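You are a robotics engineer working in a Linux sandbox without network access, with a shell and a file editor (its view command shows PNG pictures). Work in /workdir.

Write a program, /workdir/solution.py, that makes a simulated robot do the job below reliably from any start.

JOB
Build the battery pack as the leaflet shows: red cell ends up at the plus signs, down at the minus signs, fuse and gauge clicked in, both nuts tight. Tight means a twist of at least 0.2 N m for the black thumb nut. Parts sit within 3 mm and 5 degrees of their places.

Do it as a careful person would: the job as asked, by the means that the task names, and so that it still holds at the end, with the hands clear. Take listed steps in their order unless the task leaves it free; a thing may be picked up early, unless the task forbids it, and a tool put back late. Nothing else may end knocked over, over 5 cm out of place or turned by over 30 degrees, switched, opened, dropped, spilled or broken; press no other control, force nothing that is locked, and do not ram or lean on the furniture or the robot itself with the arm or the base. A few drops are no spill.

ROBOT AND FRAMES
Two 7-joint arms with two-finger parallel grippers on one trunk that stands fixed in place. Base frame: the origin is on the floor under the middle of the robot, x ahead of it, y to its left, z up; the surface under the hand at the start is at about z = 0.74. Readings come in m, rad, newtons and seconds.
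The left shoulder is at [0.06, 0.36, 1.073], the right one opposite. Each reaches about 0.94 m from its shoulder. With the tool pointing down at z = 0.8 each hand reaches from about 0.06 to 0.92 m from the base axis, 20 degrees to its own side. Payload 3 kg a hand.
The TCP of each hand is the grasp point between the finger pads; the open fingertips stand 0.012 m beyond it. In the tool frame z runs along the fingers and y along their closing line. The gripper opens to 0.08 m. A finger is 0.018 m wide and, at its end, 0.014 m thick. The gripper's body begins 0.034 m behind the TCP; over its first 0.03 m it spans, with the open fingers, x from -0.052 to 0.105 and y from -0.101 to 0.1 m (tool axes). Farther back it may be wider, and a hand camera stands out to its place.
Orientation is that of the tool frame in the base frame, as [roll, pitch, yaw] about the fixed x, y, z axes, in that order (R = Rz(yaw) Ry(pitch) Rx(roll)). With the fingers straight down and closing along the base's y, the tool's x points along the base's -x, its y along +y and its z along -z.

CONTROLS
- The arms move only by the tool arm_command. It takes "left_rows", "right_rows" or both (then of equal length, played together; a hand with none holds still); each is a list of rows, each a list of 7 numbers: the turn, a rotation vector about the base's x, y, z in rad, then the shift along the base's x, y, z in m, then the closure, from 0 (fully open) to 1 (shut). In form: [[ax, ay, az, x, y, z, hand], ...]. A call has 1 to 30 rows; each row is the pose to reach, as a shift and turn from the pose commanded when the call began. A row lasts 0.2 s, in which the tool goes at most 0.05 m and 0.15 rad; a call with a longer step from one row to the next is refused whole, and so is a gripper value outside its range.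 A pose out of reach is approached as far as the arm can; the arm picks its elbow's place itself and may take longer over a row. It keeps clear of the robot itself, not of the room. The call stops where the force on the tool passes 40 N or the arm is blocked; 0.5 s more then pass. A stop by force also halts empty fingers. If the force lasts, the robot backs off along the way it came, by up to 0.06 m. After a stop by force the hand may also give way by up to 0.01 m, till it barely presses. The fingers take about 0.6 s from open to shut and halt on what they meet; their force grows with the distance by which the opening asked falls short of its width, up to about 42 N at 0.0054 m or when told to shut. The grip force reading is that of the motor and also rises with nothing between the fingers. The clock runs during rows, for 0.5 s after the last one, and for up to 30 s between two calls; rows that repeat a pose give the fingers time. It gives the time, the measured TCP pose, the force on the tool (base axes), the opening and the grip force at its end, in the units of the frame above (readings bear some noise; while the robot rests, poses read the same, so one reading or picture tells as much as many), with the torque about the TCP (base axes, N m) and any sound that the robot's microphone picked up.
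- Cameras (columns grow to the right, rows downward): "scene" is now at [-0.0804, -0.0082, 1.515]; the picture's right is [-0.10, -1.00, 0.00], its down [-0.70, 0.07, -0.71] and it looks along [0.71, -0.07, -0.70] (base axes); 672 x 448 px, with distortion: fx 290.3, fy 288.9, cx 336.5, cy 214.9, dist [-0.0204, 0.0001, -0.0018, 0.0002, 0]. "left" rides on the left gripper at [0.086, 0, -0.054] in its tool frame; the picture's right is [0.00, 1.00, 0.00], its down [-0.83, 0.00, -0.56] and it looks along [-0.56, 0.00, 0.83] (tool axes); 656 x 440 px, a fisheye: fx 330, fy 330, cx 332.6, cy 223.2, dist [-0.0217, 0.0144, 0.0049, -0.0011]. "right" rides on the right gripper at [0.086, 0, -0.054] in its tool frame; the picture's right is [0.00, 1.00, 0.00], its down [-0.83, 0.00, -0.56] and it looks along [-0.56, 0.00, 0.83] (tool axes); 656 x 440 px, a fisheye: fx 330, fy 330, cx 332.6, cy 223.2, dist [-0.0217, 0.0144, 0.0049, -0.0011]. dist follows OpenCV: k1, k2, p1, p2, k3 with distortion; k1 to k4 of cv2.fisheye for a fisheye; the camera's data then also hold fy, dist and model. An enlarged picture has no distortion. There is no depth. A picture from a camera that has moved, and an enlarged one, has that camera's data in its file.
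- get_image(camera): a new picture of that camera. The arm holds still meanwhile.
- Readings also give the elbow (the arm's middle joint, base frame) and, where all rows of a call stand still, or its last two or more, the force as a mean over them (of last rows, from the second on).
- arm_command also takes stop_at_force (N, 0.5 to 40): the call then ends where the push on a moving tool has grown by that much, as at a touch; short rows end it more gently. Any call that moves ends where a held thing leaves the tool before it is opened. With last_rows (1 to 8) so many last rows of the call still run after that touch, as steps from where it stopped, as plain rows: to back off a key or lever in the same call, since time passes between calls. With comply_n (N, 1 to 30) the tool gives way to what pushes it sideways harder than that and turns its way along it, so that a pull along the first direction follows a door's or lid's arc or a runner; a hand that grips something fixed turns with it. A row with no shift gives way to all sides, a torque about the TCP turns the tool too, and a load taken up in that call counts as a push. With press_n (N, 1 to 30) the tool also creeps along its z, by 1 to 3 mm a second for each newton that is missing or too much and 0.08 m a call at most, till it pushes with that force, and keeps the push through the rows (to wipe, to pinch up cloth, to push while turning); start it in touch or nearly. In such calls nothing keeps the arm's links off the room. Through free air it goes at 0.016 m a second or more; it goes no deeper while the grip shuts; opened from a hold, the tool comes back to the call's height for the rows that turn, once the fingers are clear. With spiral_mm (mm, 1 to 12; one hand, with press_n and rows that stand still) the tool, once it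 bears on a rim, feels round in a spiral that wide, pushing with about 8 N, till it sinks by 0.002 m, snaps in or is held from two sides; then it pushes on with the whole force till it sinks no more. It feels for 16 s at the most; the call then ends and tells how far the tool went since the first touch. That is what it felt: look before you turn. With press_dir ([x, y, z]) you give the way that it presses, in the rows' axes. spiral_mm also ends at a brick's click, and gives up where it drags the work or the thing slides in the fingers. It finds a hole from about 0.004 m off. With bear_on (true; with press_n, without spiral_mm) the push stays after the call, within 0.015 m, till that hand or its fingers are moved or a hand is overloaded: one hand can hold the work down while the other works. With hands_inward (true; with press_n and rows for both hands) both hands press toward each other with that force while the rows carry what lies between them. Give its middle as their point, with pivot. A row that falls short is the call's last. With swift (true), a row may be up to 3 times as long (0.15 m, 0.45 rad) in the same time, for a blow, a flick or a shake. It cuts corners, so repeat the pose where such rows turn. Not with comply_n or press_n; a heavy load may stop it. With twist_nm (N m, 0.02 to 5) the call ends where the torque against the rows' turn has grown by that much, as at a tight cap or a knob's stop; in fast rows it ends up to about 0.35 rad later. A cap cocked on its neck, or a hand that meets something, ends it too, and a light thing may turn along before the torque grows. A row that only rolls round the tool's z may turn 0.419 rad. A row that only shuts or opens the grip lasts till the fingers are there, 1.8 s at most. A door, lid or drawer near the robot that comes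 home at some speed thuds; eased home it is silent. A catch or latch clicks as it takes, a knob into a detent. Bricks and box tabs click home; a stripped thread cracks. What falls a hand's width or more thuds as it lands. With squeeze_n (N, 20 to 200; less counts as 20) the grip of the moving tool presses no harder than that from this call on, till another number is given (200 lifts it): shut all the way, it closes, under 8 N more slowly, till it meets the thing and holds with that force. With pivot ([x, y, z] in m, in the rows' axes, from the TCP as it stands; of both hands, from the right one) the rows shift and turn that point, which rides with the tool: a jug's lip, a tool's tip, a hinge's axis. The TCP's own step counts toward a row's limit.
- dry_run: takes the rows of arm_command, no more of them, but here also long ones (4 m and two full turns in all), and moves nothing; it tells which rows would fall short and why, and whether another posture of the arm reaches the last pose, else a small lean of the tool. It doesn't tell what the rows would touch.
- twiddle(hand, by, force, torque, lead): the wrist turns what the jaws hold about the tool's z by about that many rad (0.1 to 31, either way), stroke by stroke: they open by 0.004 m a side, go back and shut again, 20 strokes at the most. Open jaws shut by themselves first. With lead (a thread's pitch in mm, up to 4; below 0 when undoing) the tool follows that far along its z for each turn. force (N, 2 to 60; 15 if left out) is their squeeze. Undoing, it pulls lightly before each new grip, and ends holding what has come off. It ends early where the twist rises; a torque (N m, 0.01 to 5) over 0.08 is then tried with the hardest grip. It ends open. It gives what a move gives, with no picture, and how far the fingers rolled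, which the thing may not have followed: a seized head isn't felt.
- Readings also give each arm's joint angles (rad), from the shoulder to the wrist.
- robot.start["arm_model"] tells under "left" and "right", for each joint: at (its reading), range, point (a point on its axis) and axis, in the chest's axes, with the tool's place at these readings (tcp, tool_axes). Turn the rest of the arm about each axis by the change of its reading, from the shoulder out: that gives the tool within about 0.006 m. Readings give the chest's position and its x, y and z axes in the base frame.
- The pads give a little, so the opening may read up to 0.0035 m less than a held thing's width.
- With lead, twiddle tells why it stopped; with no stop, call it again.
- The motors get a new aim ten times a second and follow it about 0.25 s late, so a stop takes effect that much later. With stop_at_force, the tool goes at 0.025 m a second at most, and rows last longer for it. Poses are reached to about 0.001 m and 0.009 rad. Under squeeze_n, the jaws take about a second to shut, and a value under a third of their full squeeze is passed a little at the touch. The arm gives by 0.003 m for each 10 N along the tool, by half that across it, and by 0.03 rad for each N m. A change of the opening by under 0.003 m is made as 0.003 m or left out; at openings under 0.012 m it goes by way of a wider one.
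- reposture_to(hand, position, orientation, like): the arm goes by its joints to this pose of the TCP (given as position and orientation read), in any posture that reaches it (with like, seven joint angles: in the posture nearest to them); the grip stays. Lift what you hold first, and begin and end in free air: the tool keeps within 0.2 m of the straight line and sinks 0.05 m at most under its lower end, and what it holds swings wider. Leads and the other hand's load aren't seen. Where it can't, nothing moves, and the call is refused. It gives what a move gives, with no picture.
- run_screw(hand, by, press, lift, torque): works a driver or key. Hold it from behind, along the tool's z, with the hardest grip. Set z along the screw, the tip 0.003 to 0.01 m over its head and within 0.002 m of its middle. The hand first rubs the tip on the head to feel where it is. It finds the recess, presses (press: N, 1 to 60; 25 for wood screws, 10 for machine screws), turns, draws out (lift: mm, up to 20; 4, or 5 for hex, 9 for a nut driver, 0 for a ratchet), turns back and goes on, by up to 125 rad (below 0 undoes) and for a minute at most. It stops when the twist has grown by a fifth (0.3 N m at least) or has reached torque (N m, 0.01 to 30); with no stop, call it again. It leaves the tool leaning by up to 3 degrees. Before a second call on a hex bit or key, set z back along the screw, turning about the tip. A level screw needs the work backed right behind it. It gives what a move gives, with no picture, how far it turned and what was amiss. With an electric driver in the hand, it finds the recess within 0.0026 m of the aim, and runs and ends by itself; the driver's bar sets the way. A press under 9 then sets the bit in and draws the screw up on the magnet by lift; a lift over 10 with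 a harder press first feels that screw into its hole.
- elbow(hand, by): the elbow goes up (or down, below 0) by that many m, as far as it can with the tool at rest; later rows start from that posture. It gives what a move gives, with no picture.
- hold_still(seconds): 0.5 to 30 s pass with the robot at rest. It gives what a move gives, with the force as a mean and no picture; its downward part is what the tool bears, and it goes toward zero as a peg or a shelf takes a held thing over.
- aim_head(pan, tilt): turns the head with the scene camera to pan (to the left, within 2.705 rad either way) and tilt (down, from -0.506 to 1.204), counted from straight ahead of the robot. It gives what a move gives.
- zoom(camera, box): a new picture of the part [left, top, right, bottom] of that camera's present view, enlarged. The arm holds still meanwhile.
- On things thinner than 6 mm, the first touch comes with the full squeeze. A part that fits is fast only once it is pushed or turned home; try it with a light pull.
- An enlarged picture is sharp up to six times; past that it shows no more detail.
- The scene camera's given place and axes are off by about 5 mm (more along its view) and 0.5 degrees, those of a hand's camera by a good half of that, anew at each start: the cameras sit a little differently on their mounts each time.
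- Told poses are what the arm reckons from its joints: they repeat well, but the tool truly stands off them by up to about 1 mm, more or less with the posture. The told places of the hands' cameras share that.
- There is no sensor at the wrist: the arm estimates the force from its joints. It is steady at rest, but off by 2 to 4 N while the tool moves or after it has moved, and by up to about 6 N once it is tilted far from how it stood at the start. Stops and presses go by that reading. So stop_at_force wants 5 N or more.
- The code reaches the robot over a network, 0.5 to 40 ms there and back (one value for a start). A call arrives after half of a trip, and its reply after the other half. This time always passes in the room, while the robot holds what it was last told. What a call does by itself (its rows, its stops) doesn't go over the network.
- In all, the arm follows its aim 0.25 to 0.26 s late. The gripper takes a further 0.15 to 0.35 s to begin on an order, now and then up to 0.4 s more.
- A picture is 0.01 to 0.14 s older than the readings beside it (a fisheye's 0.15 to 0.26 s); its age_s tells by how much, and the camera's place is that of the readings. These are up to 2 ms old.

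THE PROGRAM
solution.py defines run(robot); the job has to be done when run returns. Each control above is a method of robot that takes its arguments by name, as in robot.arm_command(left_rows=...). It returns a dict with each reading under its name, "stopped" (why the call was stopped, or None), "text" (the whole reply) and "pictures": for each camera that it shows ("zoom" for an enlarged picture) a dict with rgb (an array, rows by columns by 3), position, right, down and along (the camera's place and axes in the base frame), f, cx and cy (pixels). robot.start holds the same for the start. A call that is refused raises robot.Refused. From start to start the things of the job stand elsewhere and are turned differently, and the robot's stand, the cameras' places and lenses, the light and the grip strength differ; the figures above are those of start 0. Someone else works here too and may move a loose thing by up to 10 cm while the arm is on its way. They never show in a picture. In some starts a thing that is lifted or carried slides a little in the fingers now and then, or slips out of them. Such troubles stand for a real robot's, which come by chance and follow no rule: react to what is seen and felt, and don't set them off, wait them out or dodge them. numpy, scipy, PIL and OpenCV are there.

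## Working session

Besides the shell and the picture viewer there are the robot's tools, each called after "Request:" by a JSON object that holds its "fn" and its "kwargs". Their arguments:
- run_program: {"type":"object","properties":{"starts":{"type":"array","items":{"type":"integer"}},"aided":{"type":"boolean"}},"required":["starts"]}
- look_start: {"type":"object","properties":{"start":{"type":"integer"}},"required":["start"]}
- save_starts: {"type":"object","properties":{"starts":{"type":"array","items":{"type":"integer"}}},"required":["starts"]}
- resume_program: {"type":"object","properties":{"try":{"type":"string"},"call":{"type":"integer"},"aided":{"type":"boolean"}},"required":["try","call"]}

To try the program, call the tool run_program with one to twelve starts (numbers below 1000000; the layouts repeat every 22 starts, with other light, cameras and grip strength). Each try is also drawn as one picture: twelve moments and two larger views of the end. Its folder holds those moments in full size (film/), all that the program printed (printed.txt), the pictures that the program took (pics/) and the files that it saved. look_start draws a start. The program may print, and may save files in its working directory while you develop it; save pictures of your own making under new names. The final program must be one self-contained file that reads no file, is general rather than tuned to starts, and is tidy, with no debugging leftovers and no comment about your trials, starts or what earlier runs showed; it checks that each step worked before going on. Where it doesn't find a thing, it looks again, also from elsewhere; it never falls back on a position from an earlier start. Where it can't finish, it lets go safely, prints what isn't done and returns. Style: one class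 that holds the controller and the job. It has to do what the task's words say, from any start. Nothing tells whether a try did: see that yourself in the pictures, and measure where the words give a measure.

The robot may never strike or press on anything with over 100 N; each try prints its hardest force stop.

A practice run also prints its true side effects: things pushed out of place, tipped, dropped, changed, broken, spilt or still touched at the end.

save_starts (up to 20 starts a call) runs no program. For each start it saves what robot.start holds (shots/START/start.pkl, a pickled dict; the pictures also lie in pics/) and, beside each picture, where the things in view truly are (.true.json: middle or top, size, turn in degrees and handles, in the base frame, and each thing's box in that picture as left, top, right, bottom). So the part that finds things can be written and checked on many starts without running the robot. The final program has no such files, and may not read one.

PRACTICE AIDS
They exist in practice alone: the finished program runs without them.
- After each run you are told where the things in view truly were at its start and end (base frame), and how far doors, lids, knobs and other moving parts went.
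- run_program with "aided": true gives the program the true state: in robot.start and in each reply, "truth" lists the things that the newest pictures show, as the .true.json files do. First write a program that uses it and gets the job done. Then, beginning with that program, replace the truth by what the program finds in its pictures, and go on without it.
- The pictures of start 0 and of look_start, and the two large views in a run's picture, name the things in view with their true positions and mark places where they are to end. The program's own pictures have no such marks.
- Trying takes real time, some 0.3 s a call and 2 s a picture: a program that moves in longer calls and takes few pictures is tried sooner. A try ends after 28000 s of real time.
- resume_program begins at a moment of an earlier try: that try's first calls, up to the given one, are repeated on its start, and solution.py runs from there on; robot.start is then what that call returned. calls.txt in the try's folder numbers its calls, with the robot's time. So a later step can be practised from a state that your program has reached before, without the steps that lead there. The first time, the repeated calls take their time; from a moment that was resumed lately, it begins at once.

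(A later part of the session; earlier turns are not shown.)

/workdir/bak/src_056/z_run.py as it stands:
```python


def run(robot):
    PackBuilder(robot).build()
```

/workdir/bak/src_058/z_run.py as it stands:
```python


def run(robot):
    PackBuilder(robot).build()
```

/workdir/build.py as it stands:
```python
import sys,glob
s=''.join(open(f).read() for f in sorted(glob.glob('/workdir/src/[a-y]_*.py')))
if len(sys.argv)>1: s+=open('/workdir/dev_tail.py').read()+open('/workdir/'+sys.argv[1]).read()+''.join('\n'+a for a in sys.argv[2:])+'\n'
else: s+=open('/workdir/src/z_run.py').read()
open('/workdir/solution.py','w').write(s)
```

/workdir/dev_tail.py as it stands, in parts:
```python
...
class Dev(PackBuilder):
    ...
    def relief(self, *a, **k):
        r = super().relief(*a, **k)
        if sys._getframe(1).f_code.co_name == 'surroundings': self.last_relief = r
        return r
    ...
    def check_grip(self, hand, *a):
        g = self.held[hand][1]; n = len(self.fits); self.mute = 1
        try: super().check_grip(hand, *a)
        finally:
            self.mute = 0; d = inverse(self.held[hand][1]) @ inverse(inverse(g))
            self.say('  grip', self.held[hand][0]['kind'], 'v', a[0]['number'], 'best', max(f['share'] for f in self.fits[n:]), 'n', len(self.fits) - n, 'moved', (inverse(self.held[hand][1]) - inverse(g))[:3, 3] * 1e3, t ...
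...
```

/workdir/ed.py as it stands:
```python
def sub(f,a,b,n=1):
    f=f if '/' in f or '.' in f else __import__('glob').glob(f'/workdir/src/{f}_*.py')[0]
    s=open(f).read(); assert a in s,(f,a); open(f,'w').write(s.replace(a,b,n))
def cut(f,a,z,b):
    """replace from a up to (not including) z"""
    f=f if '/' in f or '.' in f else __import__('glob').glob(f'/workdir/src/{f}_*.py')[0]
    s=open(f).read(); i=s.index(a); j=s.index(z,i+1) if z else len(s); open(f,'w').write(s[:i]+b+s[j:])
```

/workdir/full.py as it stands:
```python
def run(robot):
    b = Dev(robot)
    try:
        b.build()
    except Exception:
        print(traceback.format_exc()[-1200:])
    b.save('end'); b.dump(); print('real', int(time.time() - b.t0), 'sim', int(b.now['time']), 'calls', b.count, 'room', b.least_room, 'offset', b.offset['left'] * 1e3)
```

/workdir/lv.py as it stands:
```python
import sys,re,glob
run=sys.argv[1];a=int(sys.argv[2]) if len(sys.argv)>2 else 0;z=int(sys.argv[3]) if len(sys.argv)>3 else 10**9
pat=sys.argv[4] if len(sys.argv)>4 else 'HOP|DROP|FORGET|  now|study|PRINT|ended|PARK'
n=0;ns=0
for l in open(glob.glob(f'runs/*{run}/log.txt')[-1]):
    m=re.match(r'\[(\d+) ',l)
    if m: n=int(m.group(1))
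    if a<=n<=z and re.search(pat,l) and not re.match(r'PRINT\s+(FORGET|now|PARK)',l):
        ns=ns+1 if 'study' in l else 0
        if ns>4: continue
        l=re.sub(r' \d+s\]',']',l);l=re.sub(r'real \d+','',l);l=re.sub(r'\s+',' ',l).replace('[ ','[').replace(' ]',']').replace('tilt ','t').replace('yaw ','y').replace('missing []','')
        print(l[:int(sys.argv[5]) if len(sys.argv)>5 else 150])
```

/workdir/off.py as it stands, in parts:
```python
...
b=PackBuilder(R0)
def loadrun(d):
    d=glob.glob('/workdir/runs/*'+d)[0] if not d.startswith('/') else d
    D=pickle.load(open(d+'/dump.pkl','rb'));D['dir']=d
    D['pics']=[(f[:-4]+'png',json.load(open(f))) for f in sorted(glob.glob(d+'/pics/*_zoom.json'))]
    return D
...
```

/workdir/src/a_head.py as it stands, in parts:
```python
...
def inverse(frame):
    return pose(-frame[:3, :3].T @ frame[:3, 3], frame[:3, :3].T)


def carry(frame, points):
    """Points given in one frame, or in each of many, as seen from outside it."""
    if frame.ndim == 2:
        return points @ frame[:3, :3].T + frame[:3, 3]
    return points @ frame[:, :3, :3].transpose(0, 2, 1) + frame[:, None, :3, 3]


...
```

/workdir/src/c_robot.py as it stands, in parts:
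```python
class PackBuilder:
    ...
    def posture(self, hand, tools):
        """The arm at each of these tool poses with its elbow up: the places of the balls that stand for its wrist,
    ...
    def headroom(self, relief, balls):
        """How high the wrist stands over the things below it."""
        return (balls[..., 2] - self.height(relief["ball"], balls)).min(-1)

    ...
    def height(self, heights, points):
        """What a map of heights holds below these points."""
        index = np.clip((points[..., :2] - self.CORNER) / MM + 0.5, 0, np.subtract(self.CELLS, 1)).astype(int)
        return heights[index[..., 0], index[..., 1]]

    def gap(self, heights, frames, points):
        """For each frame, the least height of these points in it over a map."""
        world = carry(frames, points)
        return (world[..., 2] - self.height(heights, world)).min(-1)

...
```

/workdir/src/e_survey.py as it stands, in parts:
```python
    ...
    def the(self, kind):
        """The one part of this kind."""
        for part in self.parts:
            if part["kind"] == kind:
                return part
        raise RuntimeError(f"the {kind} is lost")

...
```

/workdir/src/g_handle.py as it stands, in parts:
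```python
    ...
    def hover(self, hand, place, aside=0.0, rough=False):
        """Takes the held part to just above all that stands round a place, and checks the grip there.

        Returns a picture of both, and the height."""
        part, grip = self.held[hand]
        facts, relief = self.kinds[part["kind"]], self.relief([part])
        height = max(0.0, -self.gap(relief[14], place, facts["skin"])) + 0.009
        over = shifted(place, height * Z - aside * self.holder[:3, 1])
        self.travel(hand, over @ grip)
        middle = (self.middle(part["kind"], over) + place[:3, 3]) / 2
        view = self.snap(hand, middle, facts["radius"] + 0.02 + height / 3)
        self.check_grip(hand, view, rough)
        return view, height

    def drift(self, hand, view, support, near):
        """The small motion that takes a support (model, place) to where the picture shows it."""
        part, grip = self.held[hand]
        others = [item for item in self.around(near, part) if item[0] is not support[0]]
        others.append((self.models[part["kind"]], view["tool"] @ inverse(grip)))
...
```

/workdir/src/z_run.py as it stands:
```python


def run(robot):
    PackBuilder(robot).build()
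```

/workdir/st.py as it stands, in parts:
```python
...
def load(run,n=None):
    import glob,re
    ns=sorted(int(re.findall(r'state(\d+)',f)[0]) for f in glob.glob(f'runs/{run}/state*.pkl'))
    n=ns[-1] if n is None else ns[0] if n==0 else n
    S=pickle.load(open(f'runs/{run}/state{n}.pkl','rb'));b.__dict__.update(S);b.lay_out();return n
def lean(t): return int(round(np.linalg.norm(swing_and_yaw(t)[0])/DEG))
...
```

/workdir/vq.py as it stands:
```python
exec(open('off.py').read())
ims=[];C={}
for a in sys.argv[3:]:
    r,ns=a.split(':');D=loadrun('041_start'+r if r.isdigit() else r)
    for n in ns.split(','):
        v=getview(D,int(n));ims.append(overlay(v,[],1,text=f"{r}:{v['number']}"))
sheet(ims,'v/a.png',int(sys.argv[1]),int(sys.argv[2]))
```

```bash
cd /workdir && export OMP_NUM_THREADS=1; cp -r src bak/src_060; python lv.py 058_start85 360 392 . 330; sed -n 370,380p runs/058_start85/calls.txt; python vq.py 4 400 058_start85:370,372,375,380
```

```text
[361] locate v 361 0.94 [-29.7 -130.3 2.1] t89.2 y122.1 off 0.80 
[361] ended [-29.7 -130.3 2.7] t90.0 y122.2 
[361] STATE 361 
[361] HOP fuse right nest cost 7.65 lean 50 37 from [-29.7 -130.3 2.7] t90.0 y122.2 
[363] elbow right 0.97 [0.9 1. -0.4 1.5 -0.7 1. -1.] tool moved 0.12 
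[365] fit fuse v 365 0.81 moved [0.1 0.2 -0.] [0. 0. -0.] 
[367] lower short 0.54 xy [0.6 -0.1] F [0.6 0.8 1.3] 
[368] lower short 1.44 xy [0.5 -0.3] F [1. -0.3 3.2] 
[370] jaws 0.00 -> 17.70 
[372] grip fuse v 372 best 0.85 n 1 moved [-0.2 0.5 0.7] [0.1 9.7 -0.7] 
[373] fit fuse v 373 0.85 moved [-0. -0. 0.] [0. -0. -0.] 
[373] line_up 0.91 tip [-0.1 -0.5 6.5] [-11. -0.7 1.1] values [-1.4 0.5 -0.6 0. -0.2 -0. -0.4 -0.1 -0.1 -0. 0.9 0.8 0. 0. 0. 0. 0. 0.] 
[376] reply: the force on the tool passed its limit at 44 N (the readings are from after the stop) {} 
[376] stoptext stopped in row 3 (right hand): the force on the tool passed its limit at 44 N (the readings are from after the stop); the commanded pose is now the measured one 
[377] reply: the force on the tool passed its limit at 40 N (the readings are from after the stop) {} 
[377] stoptext stopped in row 1 (right hand): the force on the tool passed its limit at 40 N (the readings are from after the stop); the commanded pose is now the measured one 
PRINT the left hand was stopped on its way: stopped in row 3 (right hand): the force on the tool passed its limit at 44 N (the readings are from after the stop); the commanded pose is now the measured one 
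[378] PARK 
[381] stoptext stopped in row 24 (right hand): the force on the tool changed by as much as was asked; the commanded pose now lies on the row's line, as far along as the tool got 
[381] lower STOP short 10.61 xy [-1.3 0.2] F [-0.2 1.3 0.2] 
[382] jaws 25.70 -> 25.80 
[383] jaws 25.80 -> 25.80 
[385] locate v 385 0.14 [-99.6 -128.9 13.9] t6.8 y28.4 off 2.85 
[385] route right True [1.7, 0.5] 
[390] elbow left 0.34 [0.3 0.7 0.2 1.7 -0.1 0.7 -0.2] tool moved 0.47 
[392] locate v 388 392 0.11 [-101. -130.9 11.] t4.3 y29.1 off 2.46 
[392] FORGET fuse [-100.1 -131.5 13.2] t6.0 y30.1 
370 732.1 s arm_command
371 738.4 s arm_command
372 738.4 s zoom
373 738.5 s zoom
374 739.9 s arm_command
375 739.9 s zoom
376 741.1 s arm_command
377 741.8 s arm_command
378 743.1 s arm_command
379 744.5 s arm_command
380 748.3 s arm_command
```

View /workdir/v/a.png

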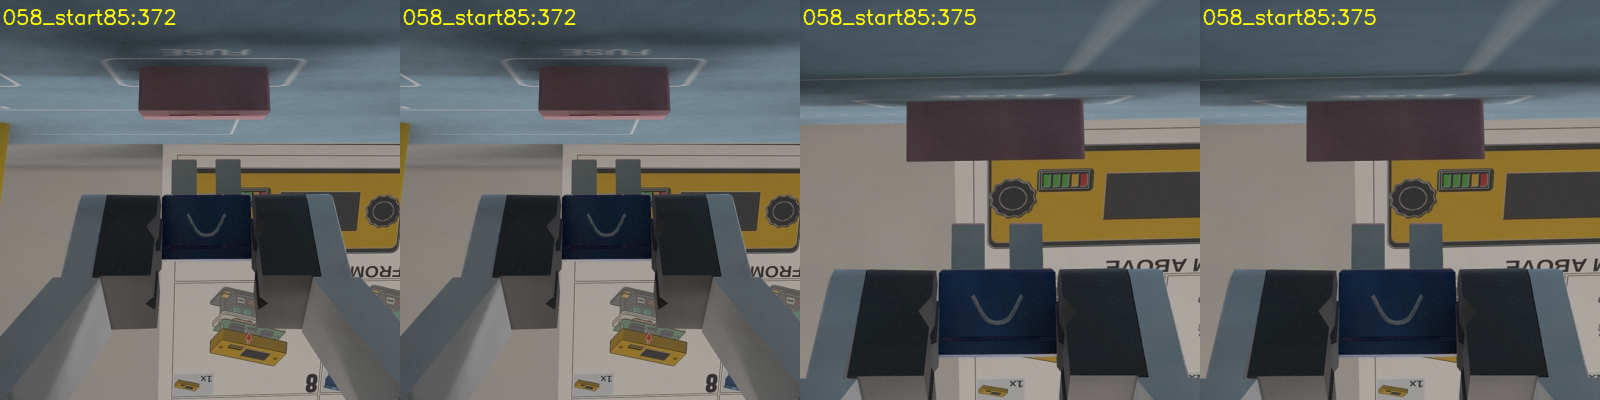

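```bash
cd /workdir && export OMP_NUM_THREADS=1; cat > g12.py <<'EOF'
exec(open('st.py').read())
load('058_start85',361);D=loadrun('058_start85');rel=b.relief([b.the('fuse')])
for v in D['views']:
    if v['number'] in(372,375):
        w=carry(v['tool'],b.palm_skin);g=w[:,2]-b.height(rel[1],w);print(v['number'],lean(v['tool']),g.min()*1e3,b.palm_skin[g.argmin()]*1e3,carry(inverse(b.holder),w[g.argmin()])*1e3)
EOF
python g12.py; cat > /tmp/e.py <<'EOF'
exec(open('/workdir/ed.py').read())
sub('g','''        self.check_grip(hand, view, rough)
        return view, height
''','''        self.check_grip(hand, view, rough)
        tool = (place @ self.held[hand][1])[None]
        room = min(self.gap(relief[1], tool, self.palm_skin), self.headroom(relief, self.posture(hand, tool)[0]))
        if room < 0 and not rough:
            raise RuntimeError(f"the {part['kind']} has turned too far in the fingers")
        return view, height
''')
EOF
python /tmp/e.py; grep -hE "grip fuse" runs/05[4-8]*/log.txt | awk '{print}' | sed 's/.*\] \[/[/' | tr -d '[]' | awk '{a=$2<0?-$2:$2; if (a>4) n++; t++} END {print n, t}'; grep -E -B9 "grip fuse.*\] \[ *-?[0-9.]+ +-?([4-9]|[1-9][0-9])\.[0-9]" runs/05[4-8]*/log.txt | grep -E "HOP|grip fuse" | sed 's/  */ /g' | cut -c6-150
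```

```text
372 37 18.41536869717919 [ 94.57  12.   -47.01] [ 152.42 -150.96   18.42]
375 47 -1.6337518284892383 [ 94.57 -12.   -47.01] [ 175.05 -148.87   -1.63]
8 121
054_start35/log.txt-[238 446s] HOP fuse right nest cost 8.13 lean 50 34 from [ -40.5 -100.7 2.7] tilt 90.0 yaw 120.1 real 726
054_start35/log.txt:[247 461s] grip fuse v 247 best 0.88 n 1 moved [-0.6 0.3 0.4] [ 0.6 -5.4 -0.2]
055_start97/log.txt-[233 429s] HOP fuse left nest cost 6.66 lean 50 37 from [-110.3 -139.9 2.7] tilt 90.0 yaw 89.4 real 587
055_start97/log.txt:[245 452s] grip fuse v 245 best 0.78 n 2 moved [-1.6 -0.5 1.2] [-0.6 -4.6 0.1]
058_start78/log.txt-[321 596s] HOP fuse right stage cost 10.67 lean 15 15 from [140.2 30. 2.7] tilt 90.0 yaw -30.4 real 927
058_start78/log.txt:[330 610s] grip fuse v 330 best 0.79 n 1 moved [-1.7 0.5 -0.6] [-1.7 -4.7 -0.6]
058_start82/log.txt-[228 446s] HOP fuse left nest cost 6.89 lean 50 37 from [-201.5 9.8 2.7] tilt 90.0 yaw -122.2 real 747
058_start82/log.txt:[242 471s] grip fuse v 242 best 0.86 n 1 moved [-2. -0.2 1.5] [-0. -4.8 0. ]
058_start85/log.txt-[361 721s] HOP fuse right nest cost 7.65 lean 50 37 from [ -29.7 -130.3 2.7] tilt 90.0 yaw 122.2 real 1060
058_start85/log.txt:[372 738s] grip fuse v 372 best 0.85 n 1 moved [-0.2 0.5 0.7] [ 0.1 9.7 -0.7]
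```

```bash
cd /workdir && export OMP_NUM_THREADS=1; awk 'length>120' src/*.py; python build.py full.py; cp -r src bak/src_061; python -c "import solution"
```

```text
(no output)
```

Request:
{"fn": "run_program", "kwargs": {"starts": [99,100,101,102,103,104,105,106,107,108,109,120]}}

```text
start 99: the program ran to its end; ended at 1185 s after 662 calls; force stops 0; side effects: none; picture: runs/061_start99/film.png
truly, at the start (base frame, m): pack cell middle [0.6, 0.425, 0.78], turned 14.0 degrees; pack cell middle [0.65, 0.331, 0.78], turned -90.0 degrees; pack cell middle [0.65, 0.277, 0.78], turned -90.0 degrees; pack cell middle [0.595, 0.158, 0.78], turned 22.0 degrees; pack cell middle [0.712, 0.385, 0.78], turned -90.0 degrees; pack cell middle [0.712, 0.331, 0.78], turned -90.0 degrees; pack cell middle [0.712, 0.277, 0.78], turned -90.0 degrees; pack cell middle [0.712, 0.223, 0.78], turned -90.0 degrees; cell frame middle [0.784, 0.321, 0.758], turned 71.0 degrees; link plate middle [0.885, 0.228, 0.753], turned 3.0 degrees; link plate middle [0.751, 0.175, 0.753], turned -86.0 degrees; protection board middle [0.668, -0.192, 0.763], turned -70.0 degrees; pack hood middle [0.806, -0.311, 0.764], turned 7.0 degrees; pack fuse middle [0.888, -0.119, 0.751], turned 144.0 degrees; gauge module middle [0.741, -0.406, 0.746], turned 16.0 degrees; black thumb nut middle [0.768, -0.232, 0.756], turned 76.0 degrees
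truly, at the end (base frame, m): pack cell middle [0.787, 0.087, 0.786], turned -76.0 degrees; pack cell middle [0.787, 0.063, 0.786], turned -105.0 degrees; pack cell middle [0.764, 0.015, 0.786], turned -119.0 degrees; pack cell middle [0.763, 0.087, 0.786], turned -83.0 degrees; pack cell middle [0.764, 0.063, 0.786], turned -121.0 degrees; pack cell middle [0.763, 0.039, 0.786], turned -124.0 degrees; pack cell middle [0.787, 0.039, 0.786], turned -120.0 degrees; pack cell middle [0.787, 0.015, 0.786], turned -150.0 degrees; cell frame middle [0.776, 0.051, 0.818], turned 90.0 degrees; link plate middle [0.776, 0.076, 0.824], turned 91.0 degrees; link plate middle [0.776, 0.028, 0.824], turned -90.0 degrees; protection board middle [0.776, 0.051, 0.836], turned -90.0 degrees; pack hood middle [0.775, 0.051, 0.842], turned -90.0 degrees; pack fuse middle [0.766, 0.085, 0.842], turned 90.0 degrees; gauge module middle [0.765, 0.016, 0.842], turned -90.0 degrees; black thumb nut middle [0.775, -0.011, 0.866], turned 105.0 degrees
[661] The pack is built.
[662] real 2428 sim 1184 calls 662 room (0.091, 270) offset [ 0.2 -0.4 -0.4]

start 100: the program ran to its end; ended at 1193 s after 671 calls; force stops 0; side effects: none; picture: runs/061_start100/film.png
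truly, at the start (base frame, m): pack cell middle [0.511, 0.357, 0.78], turned -113.0 degrees; pack cell middle [0.55, 0.281, 0.78], turned -90.0 degrees; pack cell middle [0.55, 0.227, 0.78], turned -90.0 degrees; pack cell middle [0.587, 0.136, 0.78], turned 131.0 degrees; pack cell middle [0.612, 0.335, 0.78], turned -90.0 degrees; pack cell middle [0.612, 0.281, 0.78], turned -90.0 degrees; pack cell middle [0.612, 0.227, 0.78], turned -90.0 degrees; pack cell middle [0.612, 0.173, 0.78], turned -90.0 degrees; cell frame middle [0.686, 0.262, 0.758], turned 103.0 degrees; link plate middle [0.543, 0.075, 0.753], turned -99.0 degrees; link plate middle [0.553, -0.056, 0.753], turned -123.0 degrees; protection board middle [0.555, -0.235, 0.763], turned -90.0 degrees; pack hood middle [0.773, -0.32, 0.764], turned 109.0 degrees; pack fuse middle [0.711, -0.16, 0.751], turned 125.0 degrees; gauge module middle [0.674, -0.242, 0.754], turned -152.0 degrees; black thumb nut middle [0.621, -0.303, 0.756], turned -69.0 degrees
truly, at the end (base frame, m): pack cell middle [0.686, -0.012, 0.786], turned -144.0 degrees; pack cell middle [0.663, -0.035, 0.786], turned -121.0 degrees; pack cell middle [0.663, 0.013, 0.786], turned -104.0 degrees; pack cell middle [0.663, -0.011, 0.786], turned 124.0 degrees; pack cell middle [0.687, -0.036, 0.786], turned 180.0 degrees; pack cell middle [0.663, 0.037, 0.786], turned 148.0 degrees; pack cell middle [0.687, 0.036, 0.786], turned -134.0 degrees; pack cell middle [0.687, 0.012, 0.786], turned -104.0 degrees; cell frame middle [0.675, 0.001, 0.818], turned 90.0 degrees; link plate middle [0.675, -0.024, 0.824], turned 180.0 degrees; link plate middle [0.675, 0.024, 0.824], turned -90.0 degrees; protection board middle [0.675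, 0.001, 0.836], turned -90.0 degrees; pack hood middle [0.675, 0.0, 0.842], turned -90.0 degrees; pack fuse middle [0.665, 0.035, 0.842], turned -90.0 degrees; gauge module middle [0.664, -0.033, 0.842], turned -90.0 degrees; black thumb nut middle [0.675, -0.062, 0.866], turned -35.0 degrees
[226] the fuse slipped out of the fingers
[230] FORGET fuse [ -54.5 -106.2   92.8] tilt 82.8 yaw 115.0
[237]   now fuse [ -1.  -88.6   2.7] tilt 89.9 yaw -172.7 missing []
[670] The pack is built.
[671] real 2469 sim 1193 calls 671 room (0.097, 223) offset [-1.8  0.2 -0. ]

start 101: the program ran to its end; ended at 1167 s after 638 calls; force stops 0; side effects: none; picture: runs/061_start101/film.png
truly, at the start (base frame, m): pack cell middle [0.606, 0.268, 0.78], turned 99.0 degrees; pack cell middle [0.6, 0.181, 0.78], turned -90.0 degrees; pack cell middle [0.6, 0.127, 0.78], turned -90.0 degrees; pack cell middle [0.564, 0.038, 0.78], turned -140.0 degrees; pack cell middle [0.662, 0.235, 0.78], turned -90.0 degrees; pack cell middle [0.687, 0.163, 0.78], turned 42.0 degrees; pack cell middle [0.662, 0.127, 0.78], turned -90.0 degrees; pack cell middle [0.662, 0.073, 0.78], turned -90.0 degrees; cell frame middle [0.772, 0.086, 0.758], turned 15.0 degrees; link plate middle [0.604, -0.023, 0.753], turned 55.0 degrees; link plate middle [0.806, -0.104, 0.753], turned 37.0 degrees; protection board middle [0.605, -0.335, 0.763], turned -90.0 degrees; pack hood middle [0.802, -0.327, 0.764], turned -90.0 degrees; pack fuse middle [0.66, -0.23, 0.751], turned 20.0 degrees; gauge module middle [0.708, -0.414, 0.754], turned -149.0 degrees; black thumb nut middle [0.658, -0.39, 0.756], turned -79.0 degrees
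truly, at the end (base frame, m): pack cell middle [0.737, -0.065, 0.786], turned 158.0 degrees; pack cell middle [0.738, -0.089, 0.786], turned -120.0 degrees; pack cell middle [0.713, -0.088, 0.786], turned -105.0 degrees; pack cell middle [0.713, -0.112, 0.786], turned -170.0 degrees; pack cell middle [0.713, -0.136, 0.786], turned -121.0 degrees; pack cell middle [0.713, -0.065, 0.786], turned -63.0 degrees; pack cell middle [0.737, -0.113, 0.786], turned -120.0 degrees; pack cell middle [0.737, -0.136, 0.786], turned -105.0 degrees; cell frame middle [0.725, -0.1, 0.818], turned -90.0 degrees; link plate middle [0.725, -0.124, 0.824], turned 180.0 degrees; link plate middle [0.725, -0.076, 0.824], turned 90.0 degrees; protection board middle [0.725, -0.101, 0.836], turned -90.0 degrees; pack hood middle [0.726, -0.1, 0.842], turned -90.0 degrees; pack fuse middle [0.715, -0.067, 0.842], turned 90.0 degrees; gauge module middle [0.714, -0.135, 0.842], turned -90.0 degrees; black thumb nut middle [0.725, -0.163, 0.866], turned -50.0 degrees
[637] The pack is built.
[638] real 2417 sim 1167 calls 638 room (0.047, 57) offset [-1.  -0.6  0.1]

start 102: the program ran to its end; ended at 1232 s after 665 calls; force stops 0; side effects: none; picture: runs/061_start102/film.png
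truly, at the start (base frame, m): pack cell middle [0.546, 0.422, 0.78], turned -98.0 degrees; pack cell middle [0.6, 0.331, 0.78], turned -90.0 degrees; pack cell middle [0.6, 0.277, 0.78], turned -90.0 degrees; pack cell middle [0.576, 0.211, 0.78], turned 32.0 degrees; pack cell middle [0.662, 0.385, 0.78], turned -90.0 degrees; pack cell middle [0.662, 0.331, 0.78], turned -90.0 degrees; pack cell middle [0.662, 0.277, 0.78], turned -90.0 degrees; pack cell middle [0.662, 0.223, 0.78], turned -90.0 degrees; cell frame middle [0.756, 0.257, 0.758], turned 41.0 degrees; link plate middle [0.602, -0.017, 0.753], turned -66.0 degrees; link plate middle [0.811, 0.073, 0.753], turned 10.0 degrees; protection board middle [0.555, -0.202, 0.759], turned 121.0 degrees; pack hood middle [0.81, -0.27, 0.764], turned 125.0 degrees; pack fuse middle [0.853, -0.099, 0.751], turned 159.0 degrees; gauge module middle [0.611, -0.329, 0.754], turned -140.0 degrees; black thumb nut middle [0.688, -0.246, 0.756], turned -90.0 degrees
truly, at the end (base frame, m): pack cell middle [0.714, 0.087, 0.786], turned 125.0 degrees; pack cell middle [0.738, 0.014, 0.786], turned 180.0 degrees; pack cell middle [0.713, 0.015, 0.786], turned -120.0 degrees; pack cell middle [0.713, 0.038, 0.786], turned 17.0 degrees; pack cell middle [0.738, 0.063, 0.786], turned -121.0 degrees; pack cell middle [0.737, 0.039, 0.786], turned -120.0 degrees; pack cell middle [0.738, 0.086, 0.786], turned -150.0 degrees; pack cell middle [0.714, 0.063, 0.786], turned -105.0 degrees; cell frame middle [0.726, 0.051, 0.818], turned 90.0 degrees; link plate middle [0.725, 0.075, 0.824], turned 0.0 degrees; link plate middle [0.726, 0.027, 0.824], turned 91.0 degrees; protection board middle [0.726, 0.051, 0.836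], turned -90.0 degrees; pack hood middle [0.726, 0.051, 0.842], turned -90.0 degrees; pack fuse middle [0.716, 0.085, 0.842], turned 90.0 degrees; gauge module middle [0.715, 0.017, 0.842], turned -90.0 degrees; black thumb nut middle [0.726, 0.113, 0.866], turned -41.0 degrees
[127] the cell slipped out of the fingers
[131] FORGET cell [-350.5 -169.1  110.4] tilt 1.2 yaw 81.8
[133]   now cell [-366.9 -179.7   32.5] tilt 0.1 yaw 90.0 missing []
[664] The pack is built.
[665] real 2662 sim 1232 calls 665 room (0.034, 72) offset [-0.1 -1.   0.1]

start 103: the program ran to its end; ended at 1253 s after 725 calls; force stops 0; side effects: none; picture: runs/061_start103/film.png
truly, at the start (base frame, m): pack cell middle [0.565, 0.381, 0.78], turned -75.0 degrees; pack cell middle [0.6, 0.331, 0.78], turned -90.0 degrees; pack cell middle [0.6, 0.277, 0.78], turned -90.0 degrees; pack cell middle [0.562, 0.199, 0.78], turned 109.0 degrees; pack cell middle [0.662, 0.385, 0.78], turned -90.0 degrees; pack cell middle [0.662, 0.331, 0.78], turned -90.0 degrees; pack cell middle [0.697, 0.263, 0.78], turned 47.0 degrees; pack cell middle [0.662, 0.223, 0.78], turned -90.0 degrees; cell frame middle [0.8, 0.247, 0.758], turned 89.0 degrees; link plate middle [0.657, 0.153, 0.753], turned 92.0 degrees; link plate middle [0.608, -0.065, 0.753], turned -88.0 degrees; protection board middle [0.591, -0.22, 0.763], turned -70.0 degrees; pack hood middle [0.828, -0.234, 0.764], turned 178.0 degrees; pack fuse middle [0.8, -0.152, 0.751], turned -63.0 degrees; gauge module middle [0.597, -0.316, 0.754], turned 9.0 degrees; black thumb nut middle [0.688, -0.246, 0.756], turned -90.0 degrees
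truly, at the end (base frame, m): pack cell middle [0.737, 0.038, 0.786], turned -106.0 degrees; pack cell middle [0.737, 0.014, 0.786], turned -180.0 degrees; pack cell middle [0.714, 0.014, 0.786], turned -120.0 degrees; pack cell middle [0.713, 0.038, 0.786], turned 95.0 degrees; pack cell middle [0.738, 0.062, 0.786], turned -120.0 degrees; pack cell middle [0.738, 0.086, 0.786], turned -167.0 degrees; pack cell middle [0.714, 0.087, 0.786], turned -58.0 degrees; pack cell middle [0.714, 0.062, 0.786], turned -105.0 degrees; cell frame middle [0.725, 0.05, 0.818], turned 90.0 degrees; link plate middle [0.726, 0.074, 0.824], turned 180.0 degrees; link plate middle [0.725, 0.026, 0.824], turned -90.0 degrees; protection board middle [0.726, 0.05, 0.836], turned -90.0 degrees; pack hood middle [0.726, 0.05, 0.842], turned -90.0 degrees; pack fuse middle [0.716, 0.083, 0.842], turned 90.0 degrees; gauge module middle [0.715, 0.015, 0.842], turned -90.0 degrees; black thumb nut middle [0.725, -0.012, 0.866], turned -62.0 degrees
[291] the fuse does not go into the stand
[292] PARK
[306] FORGET fuse [-140.2    0.3    6.7] tilt 3.0 yaw 60.0
[312]   now fuse [-133.1   -4.2    2.7] tilt 90.0 yaw 58.7 missing []
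[724] The pack is built.
[725] real 2750 sim 1253 calls 725 room (0.096, 337) offset [ 0.  -0.1 -1.6]

start 104: the program ran to its end; ended at 1280 s after 684 calls; force stops 0; side effects: none; picture: runs/061_start104/film.png
truly, at the start (base frame, m): pack cell middle [0.53, 0.333, 0.78], turned 77.0 degrees; pack cell middle [0.55, 0.231, 0.78], turned -90.0 degrees; pack cell middle [0.55, 0.177, 0.78], turned -90.0 degrees; pack cell middle [0.508, 0.119, 0.78], turned 43.0 degrees; pack cell middle [0.612, 0.285, 0.78], turned -90.0 degrees; pack cell middle [0.612, 0.231, 0.78], turned -90.0 degrees; pack cell middle [0.588, 0.166, 0.78], turned 108.0 degrees; pack cell middle [0.612, 0.123, 0.78], turned -90.0 degrees; cell frame middle [0.722, 0.159, 0.758], turned -54.0 degrees; link plate middle [0.552, 0.045, 0.753], turned 127.0 degrees; link plate middle [0.58, -0.126, 0.753], turned -134.0 degrees; protection board middle [0.528, -0.304, 0.762], turned -89.0 degrees; pack hood middle [0.762, -0.338, 0.764], turned -163.0 degrees; pack fuse middle [0.668, -0.222, 0.751], turned 163.0 degrees; gauge module middle [0.553, -0.441, 0.752], turned 127.0 degrees; black thumb nut middle [0.602, -0.32, 0.756], turned 114.0 degrees
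truly, at the end (base frame, m): pack cell middle [0.688, -0.014, 0.786], turned 17.0 degrees; pack cell middle [0.687, -0.038, 0.786], turned -105.0 degrees; pack cell middle [0.663, -0.038, 0.786], turned -104.0 degrees; pack cell middle [0.663, -0.062, 0.786], turned 28.0 degrees; pack cell middle [0.663, -0.086, 0.786], turned -121.0 degrees; pack cell middle [0.688, -0.063, 0.786], turned -105.0 degrees; pack cell middle [0.663, -0.014, 0.786], turned 18.0 degrees; pack cell middle [0.688, -0.086, 0.786], turned -105.0 degrees; cell frame middle [0.676, -0.05, 0.818], turned -90.0 degrees; link plate middle [0.676, -0.074, 0.824], turned 90.0 degrees; link plate middle [0.676, -0.026, 0.824], turned -90.0 degrees; protection board middle [0.676, -0.051, 0.836], turned -90.0 degrees; pack hood middle [0.676, -0.051, 0.842], turned -90.0 degrees; pack fuse middle [0.666, -0.017, 0.842], turned 90.0 degrees; gauge module middle [0.665, -0.085, 0.842], turned -90.0 degrees; black thumb nut middle [0.675, -0.112, 0.866], turned 131.0 degrees
[82] the cell slipped out of the fingers
[93] FORGET cell [-36.1  12.4 109.2] tilt 0.1 yaw 45.2
[99]   now cell [  1.4 110.8   9.2] tilt 90.0 yaw -96.8 missing []
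[142] the cell has turned too far in the fingers
[143] PARK
[227] the frame slipped out of the fingers
[231] FORGET frame [-143.9   14.9  121.1] tilt 0.5 yaw -155.4
[233]   now frame [-207.    46.2    0. ] tilt 0.0 yaw -143.3 missing []
[683] The pack is built.
[684] real 2761 sim 1279 calls 684 room (0.021, 121) offset [-0.8  0.4  0.1]

start 105: the program ran to its end; ended at 1213 s after 667 calls; force stops 0; side effects: none; picture: runs/061_start105/film.png
truly, at the start (base frame, m): pack cell middle [0.599, 0.375, 0.78], turned 33.0 degrees; pack cell middle [0.65, 0.331, 0.78], turned -90.0 degrees; pack cell middle [0.65, 0.277, 0.78], turned -90.0 degrees; pack cell middle [0.669, 0.155, 0.78], turned 56.0 degrees; pack cell middle [0.712, 0.385, 0.78], turned -90.0 degrees; pack cell middle [0.712, 0.331, 0.78], turned -90.0 degrees; pack cell middle [0.712, 0.277, 0.78], turned -90.0 degrees; pack cell middle [0.712, 0.223, 0.78], turned -90.0 degrees; cell frame middle [0.819, 0.334, 0.758], turned 21.0 degrees; link plate middle [0.598, 0.01, 0.753], turned -97.0 degrees; link plate middle [0.69, 0.001, 0.753], turned -30.0 degrees; protection board middle [0.617, -0.195, 0.76], turned 145.0 degrees; pack hood middle [0.873, -0.238, 0.764], turned 159.0 degrees; pack fuse middle [0.817, -0.08, 0.751], turned -111.0 degrees; gauge module middle [0.67, -0.291, 0.754], turned -136.0 degrees; black thumb nut middle [0.738, -0.246, 0.756], turned -90.0 degrees
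truly, at the end (base frame, m): pack cell middle [0.764, 0.039, 0.786], turned 1.0 degrees; pack cell middle [0.764, 0.063, 0.786], turned -121.0 degrees; pack cell middle [0.764, 0.015, 0.786], turned -122.0 degrees; pack cell middle [0.764, 0.087, 0.786], turned -50.0 degrees; pack cell middle [0.788, 0.063, 0.786], turned -105.0 degrees; pack cell middle [0.788, 0.087, 0.786], turned -165.0 degrees; pack cell middle [0.788, 0.039, 0.786], turned -122.0 degrees; pack cell middle [0.788, 0.015, 0.786], turned -150.0 degrees; cell frame middle [0.776, 0.05, 0.818], turned 90.0 degrees; link plate middle [0.776, 0.074, 0.824], turned -91.0 degrees; link plate middle [0.776, 0.026, 0.824], turned 180.0 degrees; protection board middle [0.777, 0.051, 0.836], turned -90.0 degrees; pack hood middle [0.777, 0.051, 0.842], turned -90.0 degrees; pack fuse middle [0.767, 0.085, 0.842], turned 90.0 degrees; gauge module middle [0.766, 0.017, 0.843], turned -90.0 degrees; black thumb nut middle [0.776, -0.011, 0.866], turned -76.0 degrees
[405] the nut is not held as it should be
[406] PARK
[666] The pack is built.
[667] real 2774 sim 1213 calls 667 room (0.018, 75) offset [-1.   0.6 -0.7]

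start 106: the program ran to its end; ended at 1885 s after 1020 calls; force stops 0; side effects: none; picture: runs/061_start106/film.png
truly, at the start (base frame, m): pack cell middle [0.607, 0.31, 0.78], turned 102.0 degrees; pack cell middle [0.65, 0.231, 0.78], turned -90.0 degrees; pack cell middle [0.65, 0.177, 0.78], turned -90.0 degrees; pack cell middle [0.676, 0.059, 0.78], turned 65.0 degrees; pack cell middle [0.712, 0.285, 0.78], turned -90.0 degrees; pack cell middle [0.712, 0.231, 0.78], turned -90.0 degrees; pack cell middle [0.788, 0.213, 0.78], turned 12.0 degrees; pack cell middle [0.712, 0.123, 0.78], turned -90.0 degrees; cell frame middle [0.858, 0.212, 0.758], turned -98.0 degrees; link plate middle [0.613, -0.167, 0.753], turned 8.0 degrees; link plate middle [0.856, 0.015, 0.753], turned -137.0 degrees; protection board middle [0.636, -0.344, 0.762], turned -161.0 degrees; pack hood middle [0.828, -0.285, 0.764], turned -90.0 degrees; pack fuse middle [0.77, -0.185, 0.751], turned -38.0 degrees; gauge module middle [0.77, -0.497, 0.746], turned 147.0 degrees; black thumb nut middle [0.743, -0.354, 0.756], turned 46.0 degrees
truly, at the end (base frame, m): pack cell middle [0.788, -0.014, 0.786], turned 85.0 degrees; pack cell middle [0.763, -0.086, 0.786], turned -126.0 degrees; pack cell middle [0.764, -0.038, 0.786], turned -105.0 degrees; pack cell middle [0.764, -0.062, 0.786], turned 50.0 degrees; pack cell middle [0.787, -0.086, 0.786], turned -13.0 degrees; pack cell middle [0.763, -0.014, 0.786], turned 149.0 degrees; pack cell middle [0.787, -0.062, 0.786], turned -18.0 degrees; pack cell middle [0.788, -0.038, 0.786], turned -90.0 degrees; cell frame middle [0.775, -0.049, 0.818], turned -90.0 degrees; link plate middle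 [0.776, -0.073, 0.824], turned 0.0 degrees; link plate middle [0.776, -0.025, 0.824], turned -90.0 degrees; protection board middle [0.776, -0.05, 0.836], turned -90.0 degrees; pack hood middle [0.776, -0.05, 0.842], turned -91.0 degrees; pack fuse middle [0.766, -0.016, 0.842], turned 90.0 degrees; gauge module middle [0.764, -0.084, 0.843], turned -90.0 degrees; black thumb nut middle [0.775, -0.112, 0.866], turned 64.0 degrees
[107]   rub STOP asked [-0.  0.  0.] moved [-0.4 -2.8 -0.1] F [0.  2.  2.7]
[885] the nut did not run down its thread
[886] PARK
[1019] The pack is built.
[1020] real 3706 sim 1885 calls 1020 room (0.047, 76) offset [-0.2 -0.1  0.4]

start 107: the program ran to its end; ended at 1457 s after 790 calls; force stops 0; side effects: none; picture: runs/061_start107/film.png
truly, at the start (base frame, m): pack cell middle [0.625, 0.19, 0.772], turned 113.0 degrees; pack cell middle [0.7, 0.181, 0.78], turned -90.0 degrees; pack cell middle [0.7, 0.127, 0.78], turned -90.0 degrees; pack cell middle [0.664, 0.025, 0.78], turned -145.0 degrees; pack cell middle [0.762, 0.235, 0.78], turned -90.0 degrees; pack cell middle [0.762, 0.181, 0.78], turned -90.0 degrees; pack cell middle [0.762, 0.127, 0.78], turned -90.0 degrees; pack cell middle [0.762, 0.073, 0.78], turned -90.0 degrees; cell frame middle [0.86, 0.198, 0.758], turned -19.0 degrees; link plate middle [0.797, -0.214, 0.753], turned 96.0 degrees; link plate middle [0.681, -0.048, 0.753], turned -39.0 degrees; protection board middle [0.705, -0.335, 0.763], turned -90.0 degrees; pack hood middle [0.932, -0.391, 0.764], turned 160.0 degrees; pack fuse middle [0.906, -0.284, 0.751], turned -145.0 degrees; gauge module middle [0.729, -0.502, 0.75], turned 35.0 degrees; black thumb nut middle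 [0.741, -0.436, 0.756], turned 75.0 degrees
truly, at the end (base frame, m): pack cell middle [0.814, -0.111, 0.786], turned 129.0 degrees; pack cell middle [0.814, -0.135, 0.786], turned -166.0 degrees; pack cell middle [0.814, -0.087, 0.786], turned -90.0 degrees; pack cell middle [0.814, -0.063, 0.786], turned -130.0 degrees; pack cell middle [0.838, -0.135, 0.786], turned -121.0 degrees; pack cell middle [0.838, -0.063, 0.786], turned -57.0 degrees; pack cell middle [0.838, -0.111, 0.786], turned -168.0 degrees; pack cell middle [0.838, -0.087, 0.786], turned -89.0 degrees; cell frame middle [0.826, -0.099, 0.818], turned -90.0 degrees; link plate middle [0.826, -0.074, 0.824], turned 90.0 degrees; link plate middle [0.826, -0.123, 0.824], turned 1.0 degrees; protection board middle [0.826, -0.1, 0.836], turned -90.0 degrees; pack hood middle [0.826, -0.099, 0.842], turned -90.0 degrees; pack fuse middle [0.816, -0.066, 0.842], turned 90.0 degrees; gauge module middle [0.815, -0.134, 0.842], turned -90.0 degrees; black thumb nut middle [0.826, -0.037, 0.866], turned 119.0 degrees
[269] FORGET frame [  40. -110.    0.] tilt 0.0 yaw 149.9
[271]   now frame [  73.2 -122.2    0. ] tilt 0.0 yaw 150.1 missing []
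[436] FORGET gauge [ -91.6 -125.1   19.7] tilt 83.0 yaw 120.5
[444]   now gauge [ -93.3 -125.2    6.5] tilt 90.0 yaw 116.2 missing []
[789] The pack is built.
[790] real 2823 sim 1457 calls 790 room (0.078, 367) offset [ 0.3 -0.1  0.6]

start 108: the program ran to its end; ended at 1253 s after 683 calls; force stops 0; side effects: none; picture: runs/061_start108/film.png
truly, at the start (base frame, m): pack cell middle [0.6, 0.335, 0.78], turned -90.0 degrees; pack cell middle [0.6, 0.281, 0.78], turned -90.0 degrees; pack cell middle [0.6, 0.227, 0.78], turned -90.0 degrees; pack cell middle [0.6, 0.173, 0.78], turned -90.0 degrees; pack cell middle [0.662, 0.335, 0.78], turned -90.0 degrees; pack cell middle [0.688, 0.286, 0.78], turned -164.0 degrees; pack cell middle [0.662, 0.227, 0.78], turned -90.0 degrees; pack cell middle [0.662, 0.173, 0.78], turned -90.0 degrees; cell frame middle [0.801, 0.3, 0.758], turned 3.0 degrees; link plate middle [0.839, 0.117, 0.753], turned -1.0 degrees; link plate middle [0.621, 0.013, 0.753], turned -116.0 degrees; protection board middle [0.587, -0.359, 0.755], turned -126.0 degrees; pack hood middle [0.778, -0.235, 0.764], turned -90.0 degrees; pack fuse middle [0.615, -0.212, 0.751], turned -78.0 degrees; gauge module middle [0.778, -0.343, 0.754], turned 85.0 degrees; black thumb nut middle [0.847, -0.279, 0.756], turned 69.0 degrees
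truly, at the end (base frame, m): pack cell middle [0.737, -0.012, 0.786], turned -121.0 degrees; pack cell middle [0.714, -0.036, 0.786], turned -120.0 degrees; pack cell middle [0.737, -0.036, 0.786], turned -177.0 degrees; pack cell middle [0.738, 0.036, 0.786], turned -136.0 degrees; pack cell middle [0.738, 0.012, 0.786], turned -120.0 degrees; pack cell middle [0.714, 0.036, 0.786], turned 82.0 degrees; pack cell middle [0.714, -0.012, 0.786], turned -103.0 degrees; pack cell middle [0.714, 0.012, 0.786], turned -105.0 degrees; cell frame middle [0.726, 0.0, 0.818], turned -90.0 degrees; link plate middle [0.726, 0.024, 0.824], turned 90.0 degrees; link plate middle [0.726, -0.024, 0.824], turned 180.0 degrees; protection board middle [0.726, 0.0, 0.836], turned -90.0 degrees; pack hood middle [0.726, 0.0, 0.842], turned -90.0 degrees; pack fuse middle [0.716, 0.034, 0.842], turned 90.0 degrees; gauge module middle [0.715, -0.033, 0.842], turned -90.0 degrees; black thumb nut middle [0.726, 0.062, 0.866], turned 128.0 degrees
[103] the cell slipped out of the fingers
[107] FORGET cell [-280.9  -37.   108.5] tilt 0.3 yaw 87.5
[109]   now cell [-279.5  -38.3   32.5] tilt 0.0 yaw 90.0 missing []
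[211] the link slipped out of the fingers
[215] FORGET link [-101.7   95.    88.7] tilt 2.3 yaw -165.9
[218]   now link [-108.    97.3    0. ] tilt 0.0 yaw 169.1 missing []
[682] The pack is built.
[683] real 2795 sim 1253 calls 683 room (0.036, 209) offset [ 0.7  0.  -0.1]

start 109: the program ran to its end; ended at 1084 s after 594 calls; force stops 0; side effects: none; picture: runs/061_start109/film.png
truly, at the start (base frame, m): pack cell middle [0.577, 0.382, 0.78], turned 140.0 degrees; pack cell middle [0.55, 0.331, 0.78], turned -90.0 degrees; pack cell middle [0.55, 0.277, 0.78], turned -90.0 degrees; pack cell middle [0.516, 0.214, 0.78], turned 65.0 degrees; pack cell middle [0.612, 0.385, 0.78], turned -90.0 degrees; pack cell middle [0.692, 0.33, 0.78], turned 75.0 degrees; pack cell middle [0.612, 0.277, 0.78], turned -90.0 degrees; pack cell middle [0.612, 0.223, 0.78], turned -90.0 degrees; cell frame middle [0.722, 0.262, 0.758], turned -178.0 degrees; link plate middle [0.576, 0.151, 0.753], turned -14.0 degrees; link plate middle [0.588, -0.07, 0.753], turned 74.0 degrees; protection board middle [0.53, -0.252, 0.762], turned -112.0 degrees; pack hood middle [0.744, -0.288, 0.764], turned -156.0 degrees; pack fuse middle [0.687, -0.129, 0.751], turned 175.0 degrees; gauge module middle [0.638, -0.182, 0.76], turned -90.0 degrees; black thumb nut middle [0.638, -0.246, 0.756], turned -90.0 degrees
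truly, at the end (base frame, m): pack cell middle [0.663, 0.087, 0.786], turned 21.0 degrees; pack cell middle [0.687, 0.015, 0.786], turned 180.0 degrees; pack cell middle [0.663, 0.015, 0.786], turned -120.0 degrees; pack cell middle [0.688, 0.039, 0.786], turned 50.0 degrees; pack cell middle [0.688, 0.063, 0.786], turned -121.0 degrees; pack cell middle [0.664, 0.039, 0.786], turned 46.0 degrees; pack cell middle [0.687, 0.087, 0.786], turned -150.0 degrees; pack cell middle [0.664, 0.063, 0.786], turned -105.0 degrees; cell frame middle [0.676, 0.052, 0.818], turned 90.0 degrees; link plate middle [0.676, 0.027, 0.824], turned -91.0 degrees; link plate middle [0.676, 0.075, 0.824], turned 90.0 degrees; protection board middle [0.676, 0.051, 0.836], turned -90.0 degrees; pack hood middle [0.676, 0.051, 0.842], turned -90.0 degrees; pack fuse middle [0.666, 0.084, 0.842], turned 90.0 degrees; gauge module middle [0.665, 0.017, 0.842], turned -90.0 degrees; black thumb nut middle [0.675, 0.113, 0.866], turned -73.0 degrees
[161] FORGET frame [-212.5   46.2    0. ] tilt 0.0 yaw 92.0
[163]   now frame [-155.7   49.3   -3.5] tilt 1.9 yaw 90.9 missing []
[593] The pack is built.
[594] real 2402 sim 1083 calls 594 room (0.099, 168) offset [-0.3 -1.   0.5]

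start 120: the program ran to its end; ended at 1300 s after 724 calls; force stops 0; side effects: none; picture: runs/061_start120/film.png
truly, at the start (base frame, m): pack cell middle [0.617, 0.419, 0.78], turned 73.0 degrees; pack cell middle [0.65, 0.331, 0.78], turned -90.0 degrees; pack cell middle [0.65, 0.277, 0.78], turned -90.0 degrees; pack cell middle [0.658, 0.15, 0.78], turned -128.0 degrees; pack cell middle [0.712, 0.385, 0.78], turned -90.0 degrees; pack cell middle [0.712, 0.331, 0.78], turned -90.0 degrees; pack cell middle [0.739, 0.287, 0.78], turned -152.0 degrees; pack cell middle [0.712, 0.223, 0.78], turned -90.0 degrees; cell frame middle [0.806, 0.326, 0.758], turned 95.0 degrees; link plate middle [0.689, 0.048, 0.753], turned -142.0 degrees; link plate middle [0.6, 0.027, 0.753], turned 171.0 degrees; protection board middle [0.655, -0.185, 0.763], turned -90.0 degrees; pack hood middle [0.862, -0.261, 0.764], turned 66.0 degrees; pack fuse middle [0.822, -0.123, 0.751], turned 8.0 degrees; gauge module middle [0.743, -0.348, 0.75], turned 119.0 degrees; black thumb nut middle [0.738, -0.246, 0.756], turned -90.0 degrees
truly, at the end (base frame, m): pack cell middle [0.763, 0.085, 0.786], turned -62.0 degrees; pack cell middle [0.788, 0.062, 0.786], turned -105.0 degrees; pack cell middle [0.764, 0.014, 0.786], turned -120.0 degrees; pack cell middle [0.788, 0.086, 0.786], turned 171.0 degrees; pack cell middle [0.763, 0.062, 0.786], turned -120.0 degrees; pack cell middle [0.763, 0.038, 0.786], turned -120.0 degrees; pack cell middle [0.788, 0.038, 0.786], turned 179.0 degrees; pack cell middle [0.788, 0.014, 0.786], turned -148.0 degrees; cell frame middle [0.775, 0.05, 0.818], turned 90.0 degrees; link plate middle [0.775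, 0.026, 0.824], turned 89.0 degrees; link plate middle [0.775, 0.074, 0.824], turned -179.0 degrees; protection board middle [0.775, 0.049, 0.836], turned -90.0 degrees; pack hood middle [0.776, 0.05, 0.842], turned -90.0 degrees; pack fuse middle [0.765, 0.084, 0.842], turned 90.0 degrees; gauge module middle [0.764, 0.015, 0.842], turned -90.0 degrees; black thumb nut middle [0.775, 0.112, 0.866], turned 178.0 degrees
[218] FORGET fuse [171.1  46.3   2.7] tilt 90.0 yaw 98.4
[228]   now fuse [99.7 79.6  2.7] tilt 90.0 yaw 98.0 missing []
[256] the fuse has turned too far in the fingers
[257] PARK
[272] FORGET fuse [ -10.7 -120.1    7. ] tilt 13.2 yaw -149.8
[278]   now fuse [ -15.2 -114.9    2.7] tilt 90.0 yaw -149.0 missing []
[723] The pack is built.
[724] real 2739 sim 1299 calls 724 room (0.086, 327) offset [-0.2  0.3  0.1]
```

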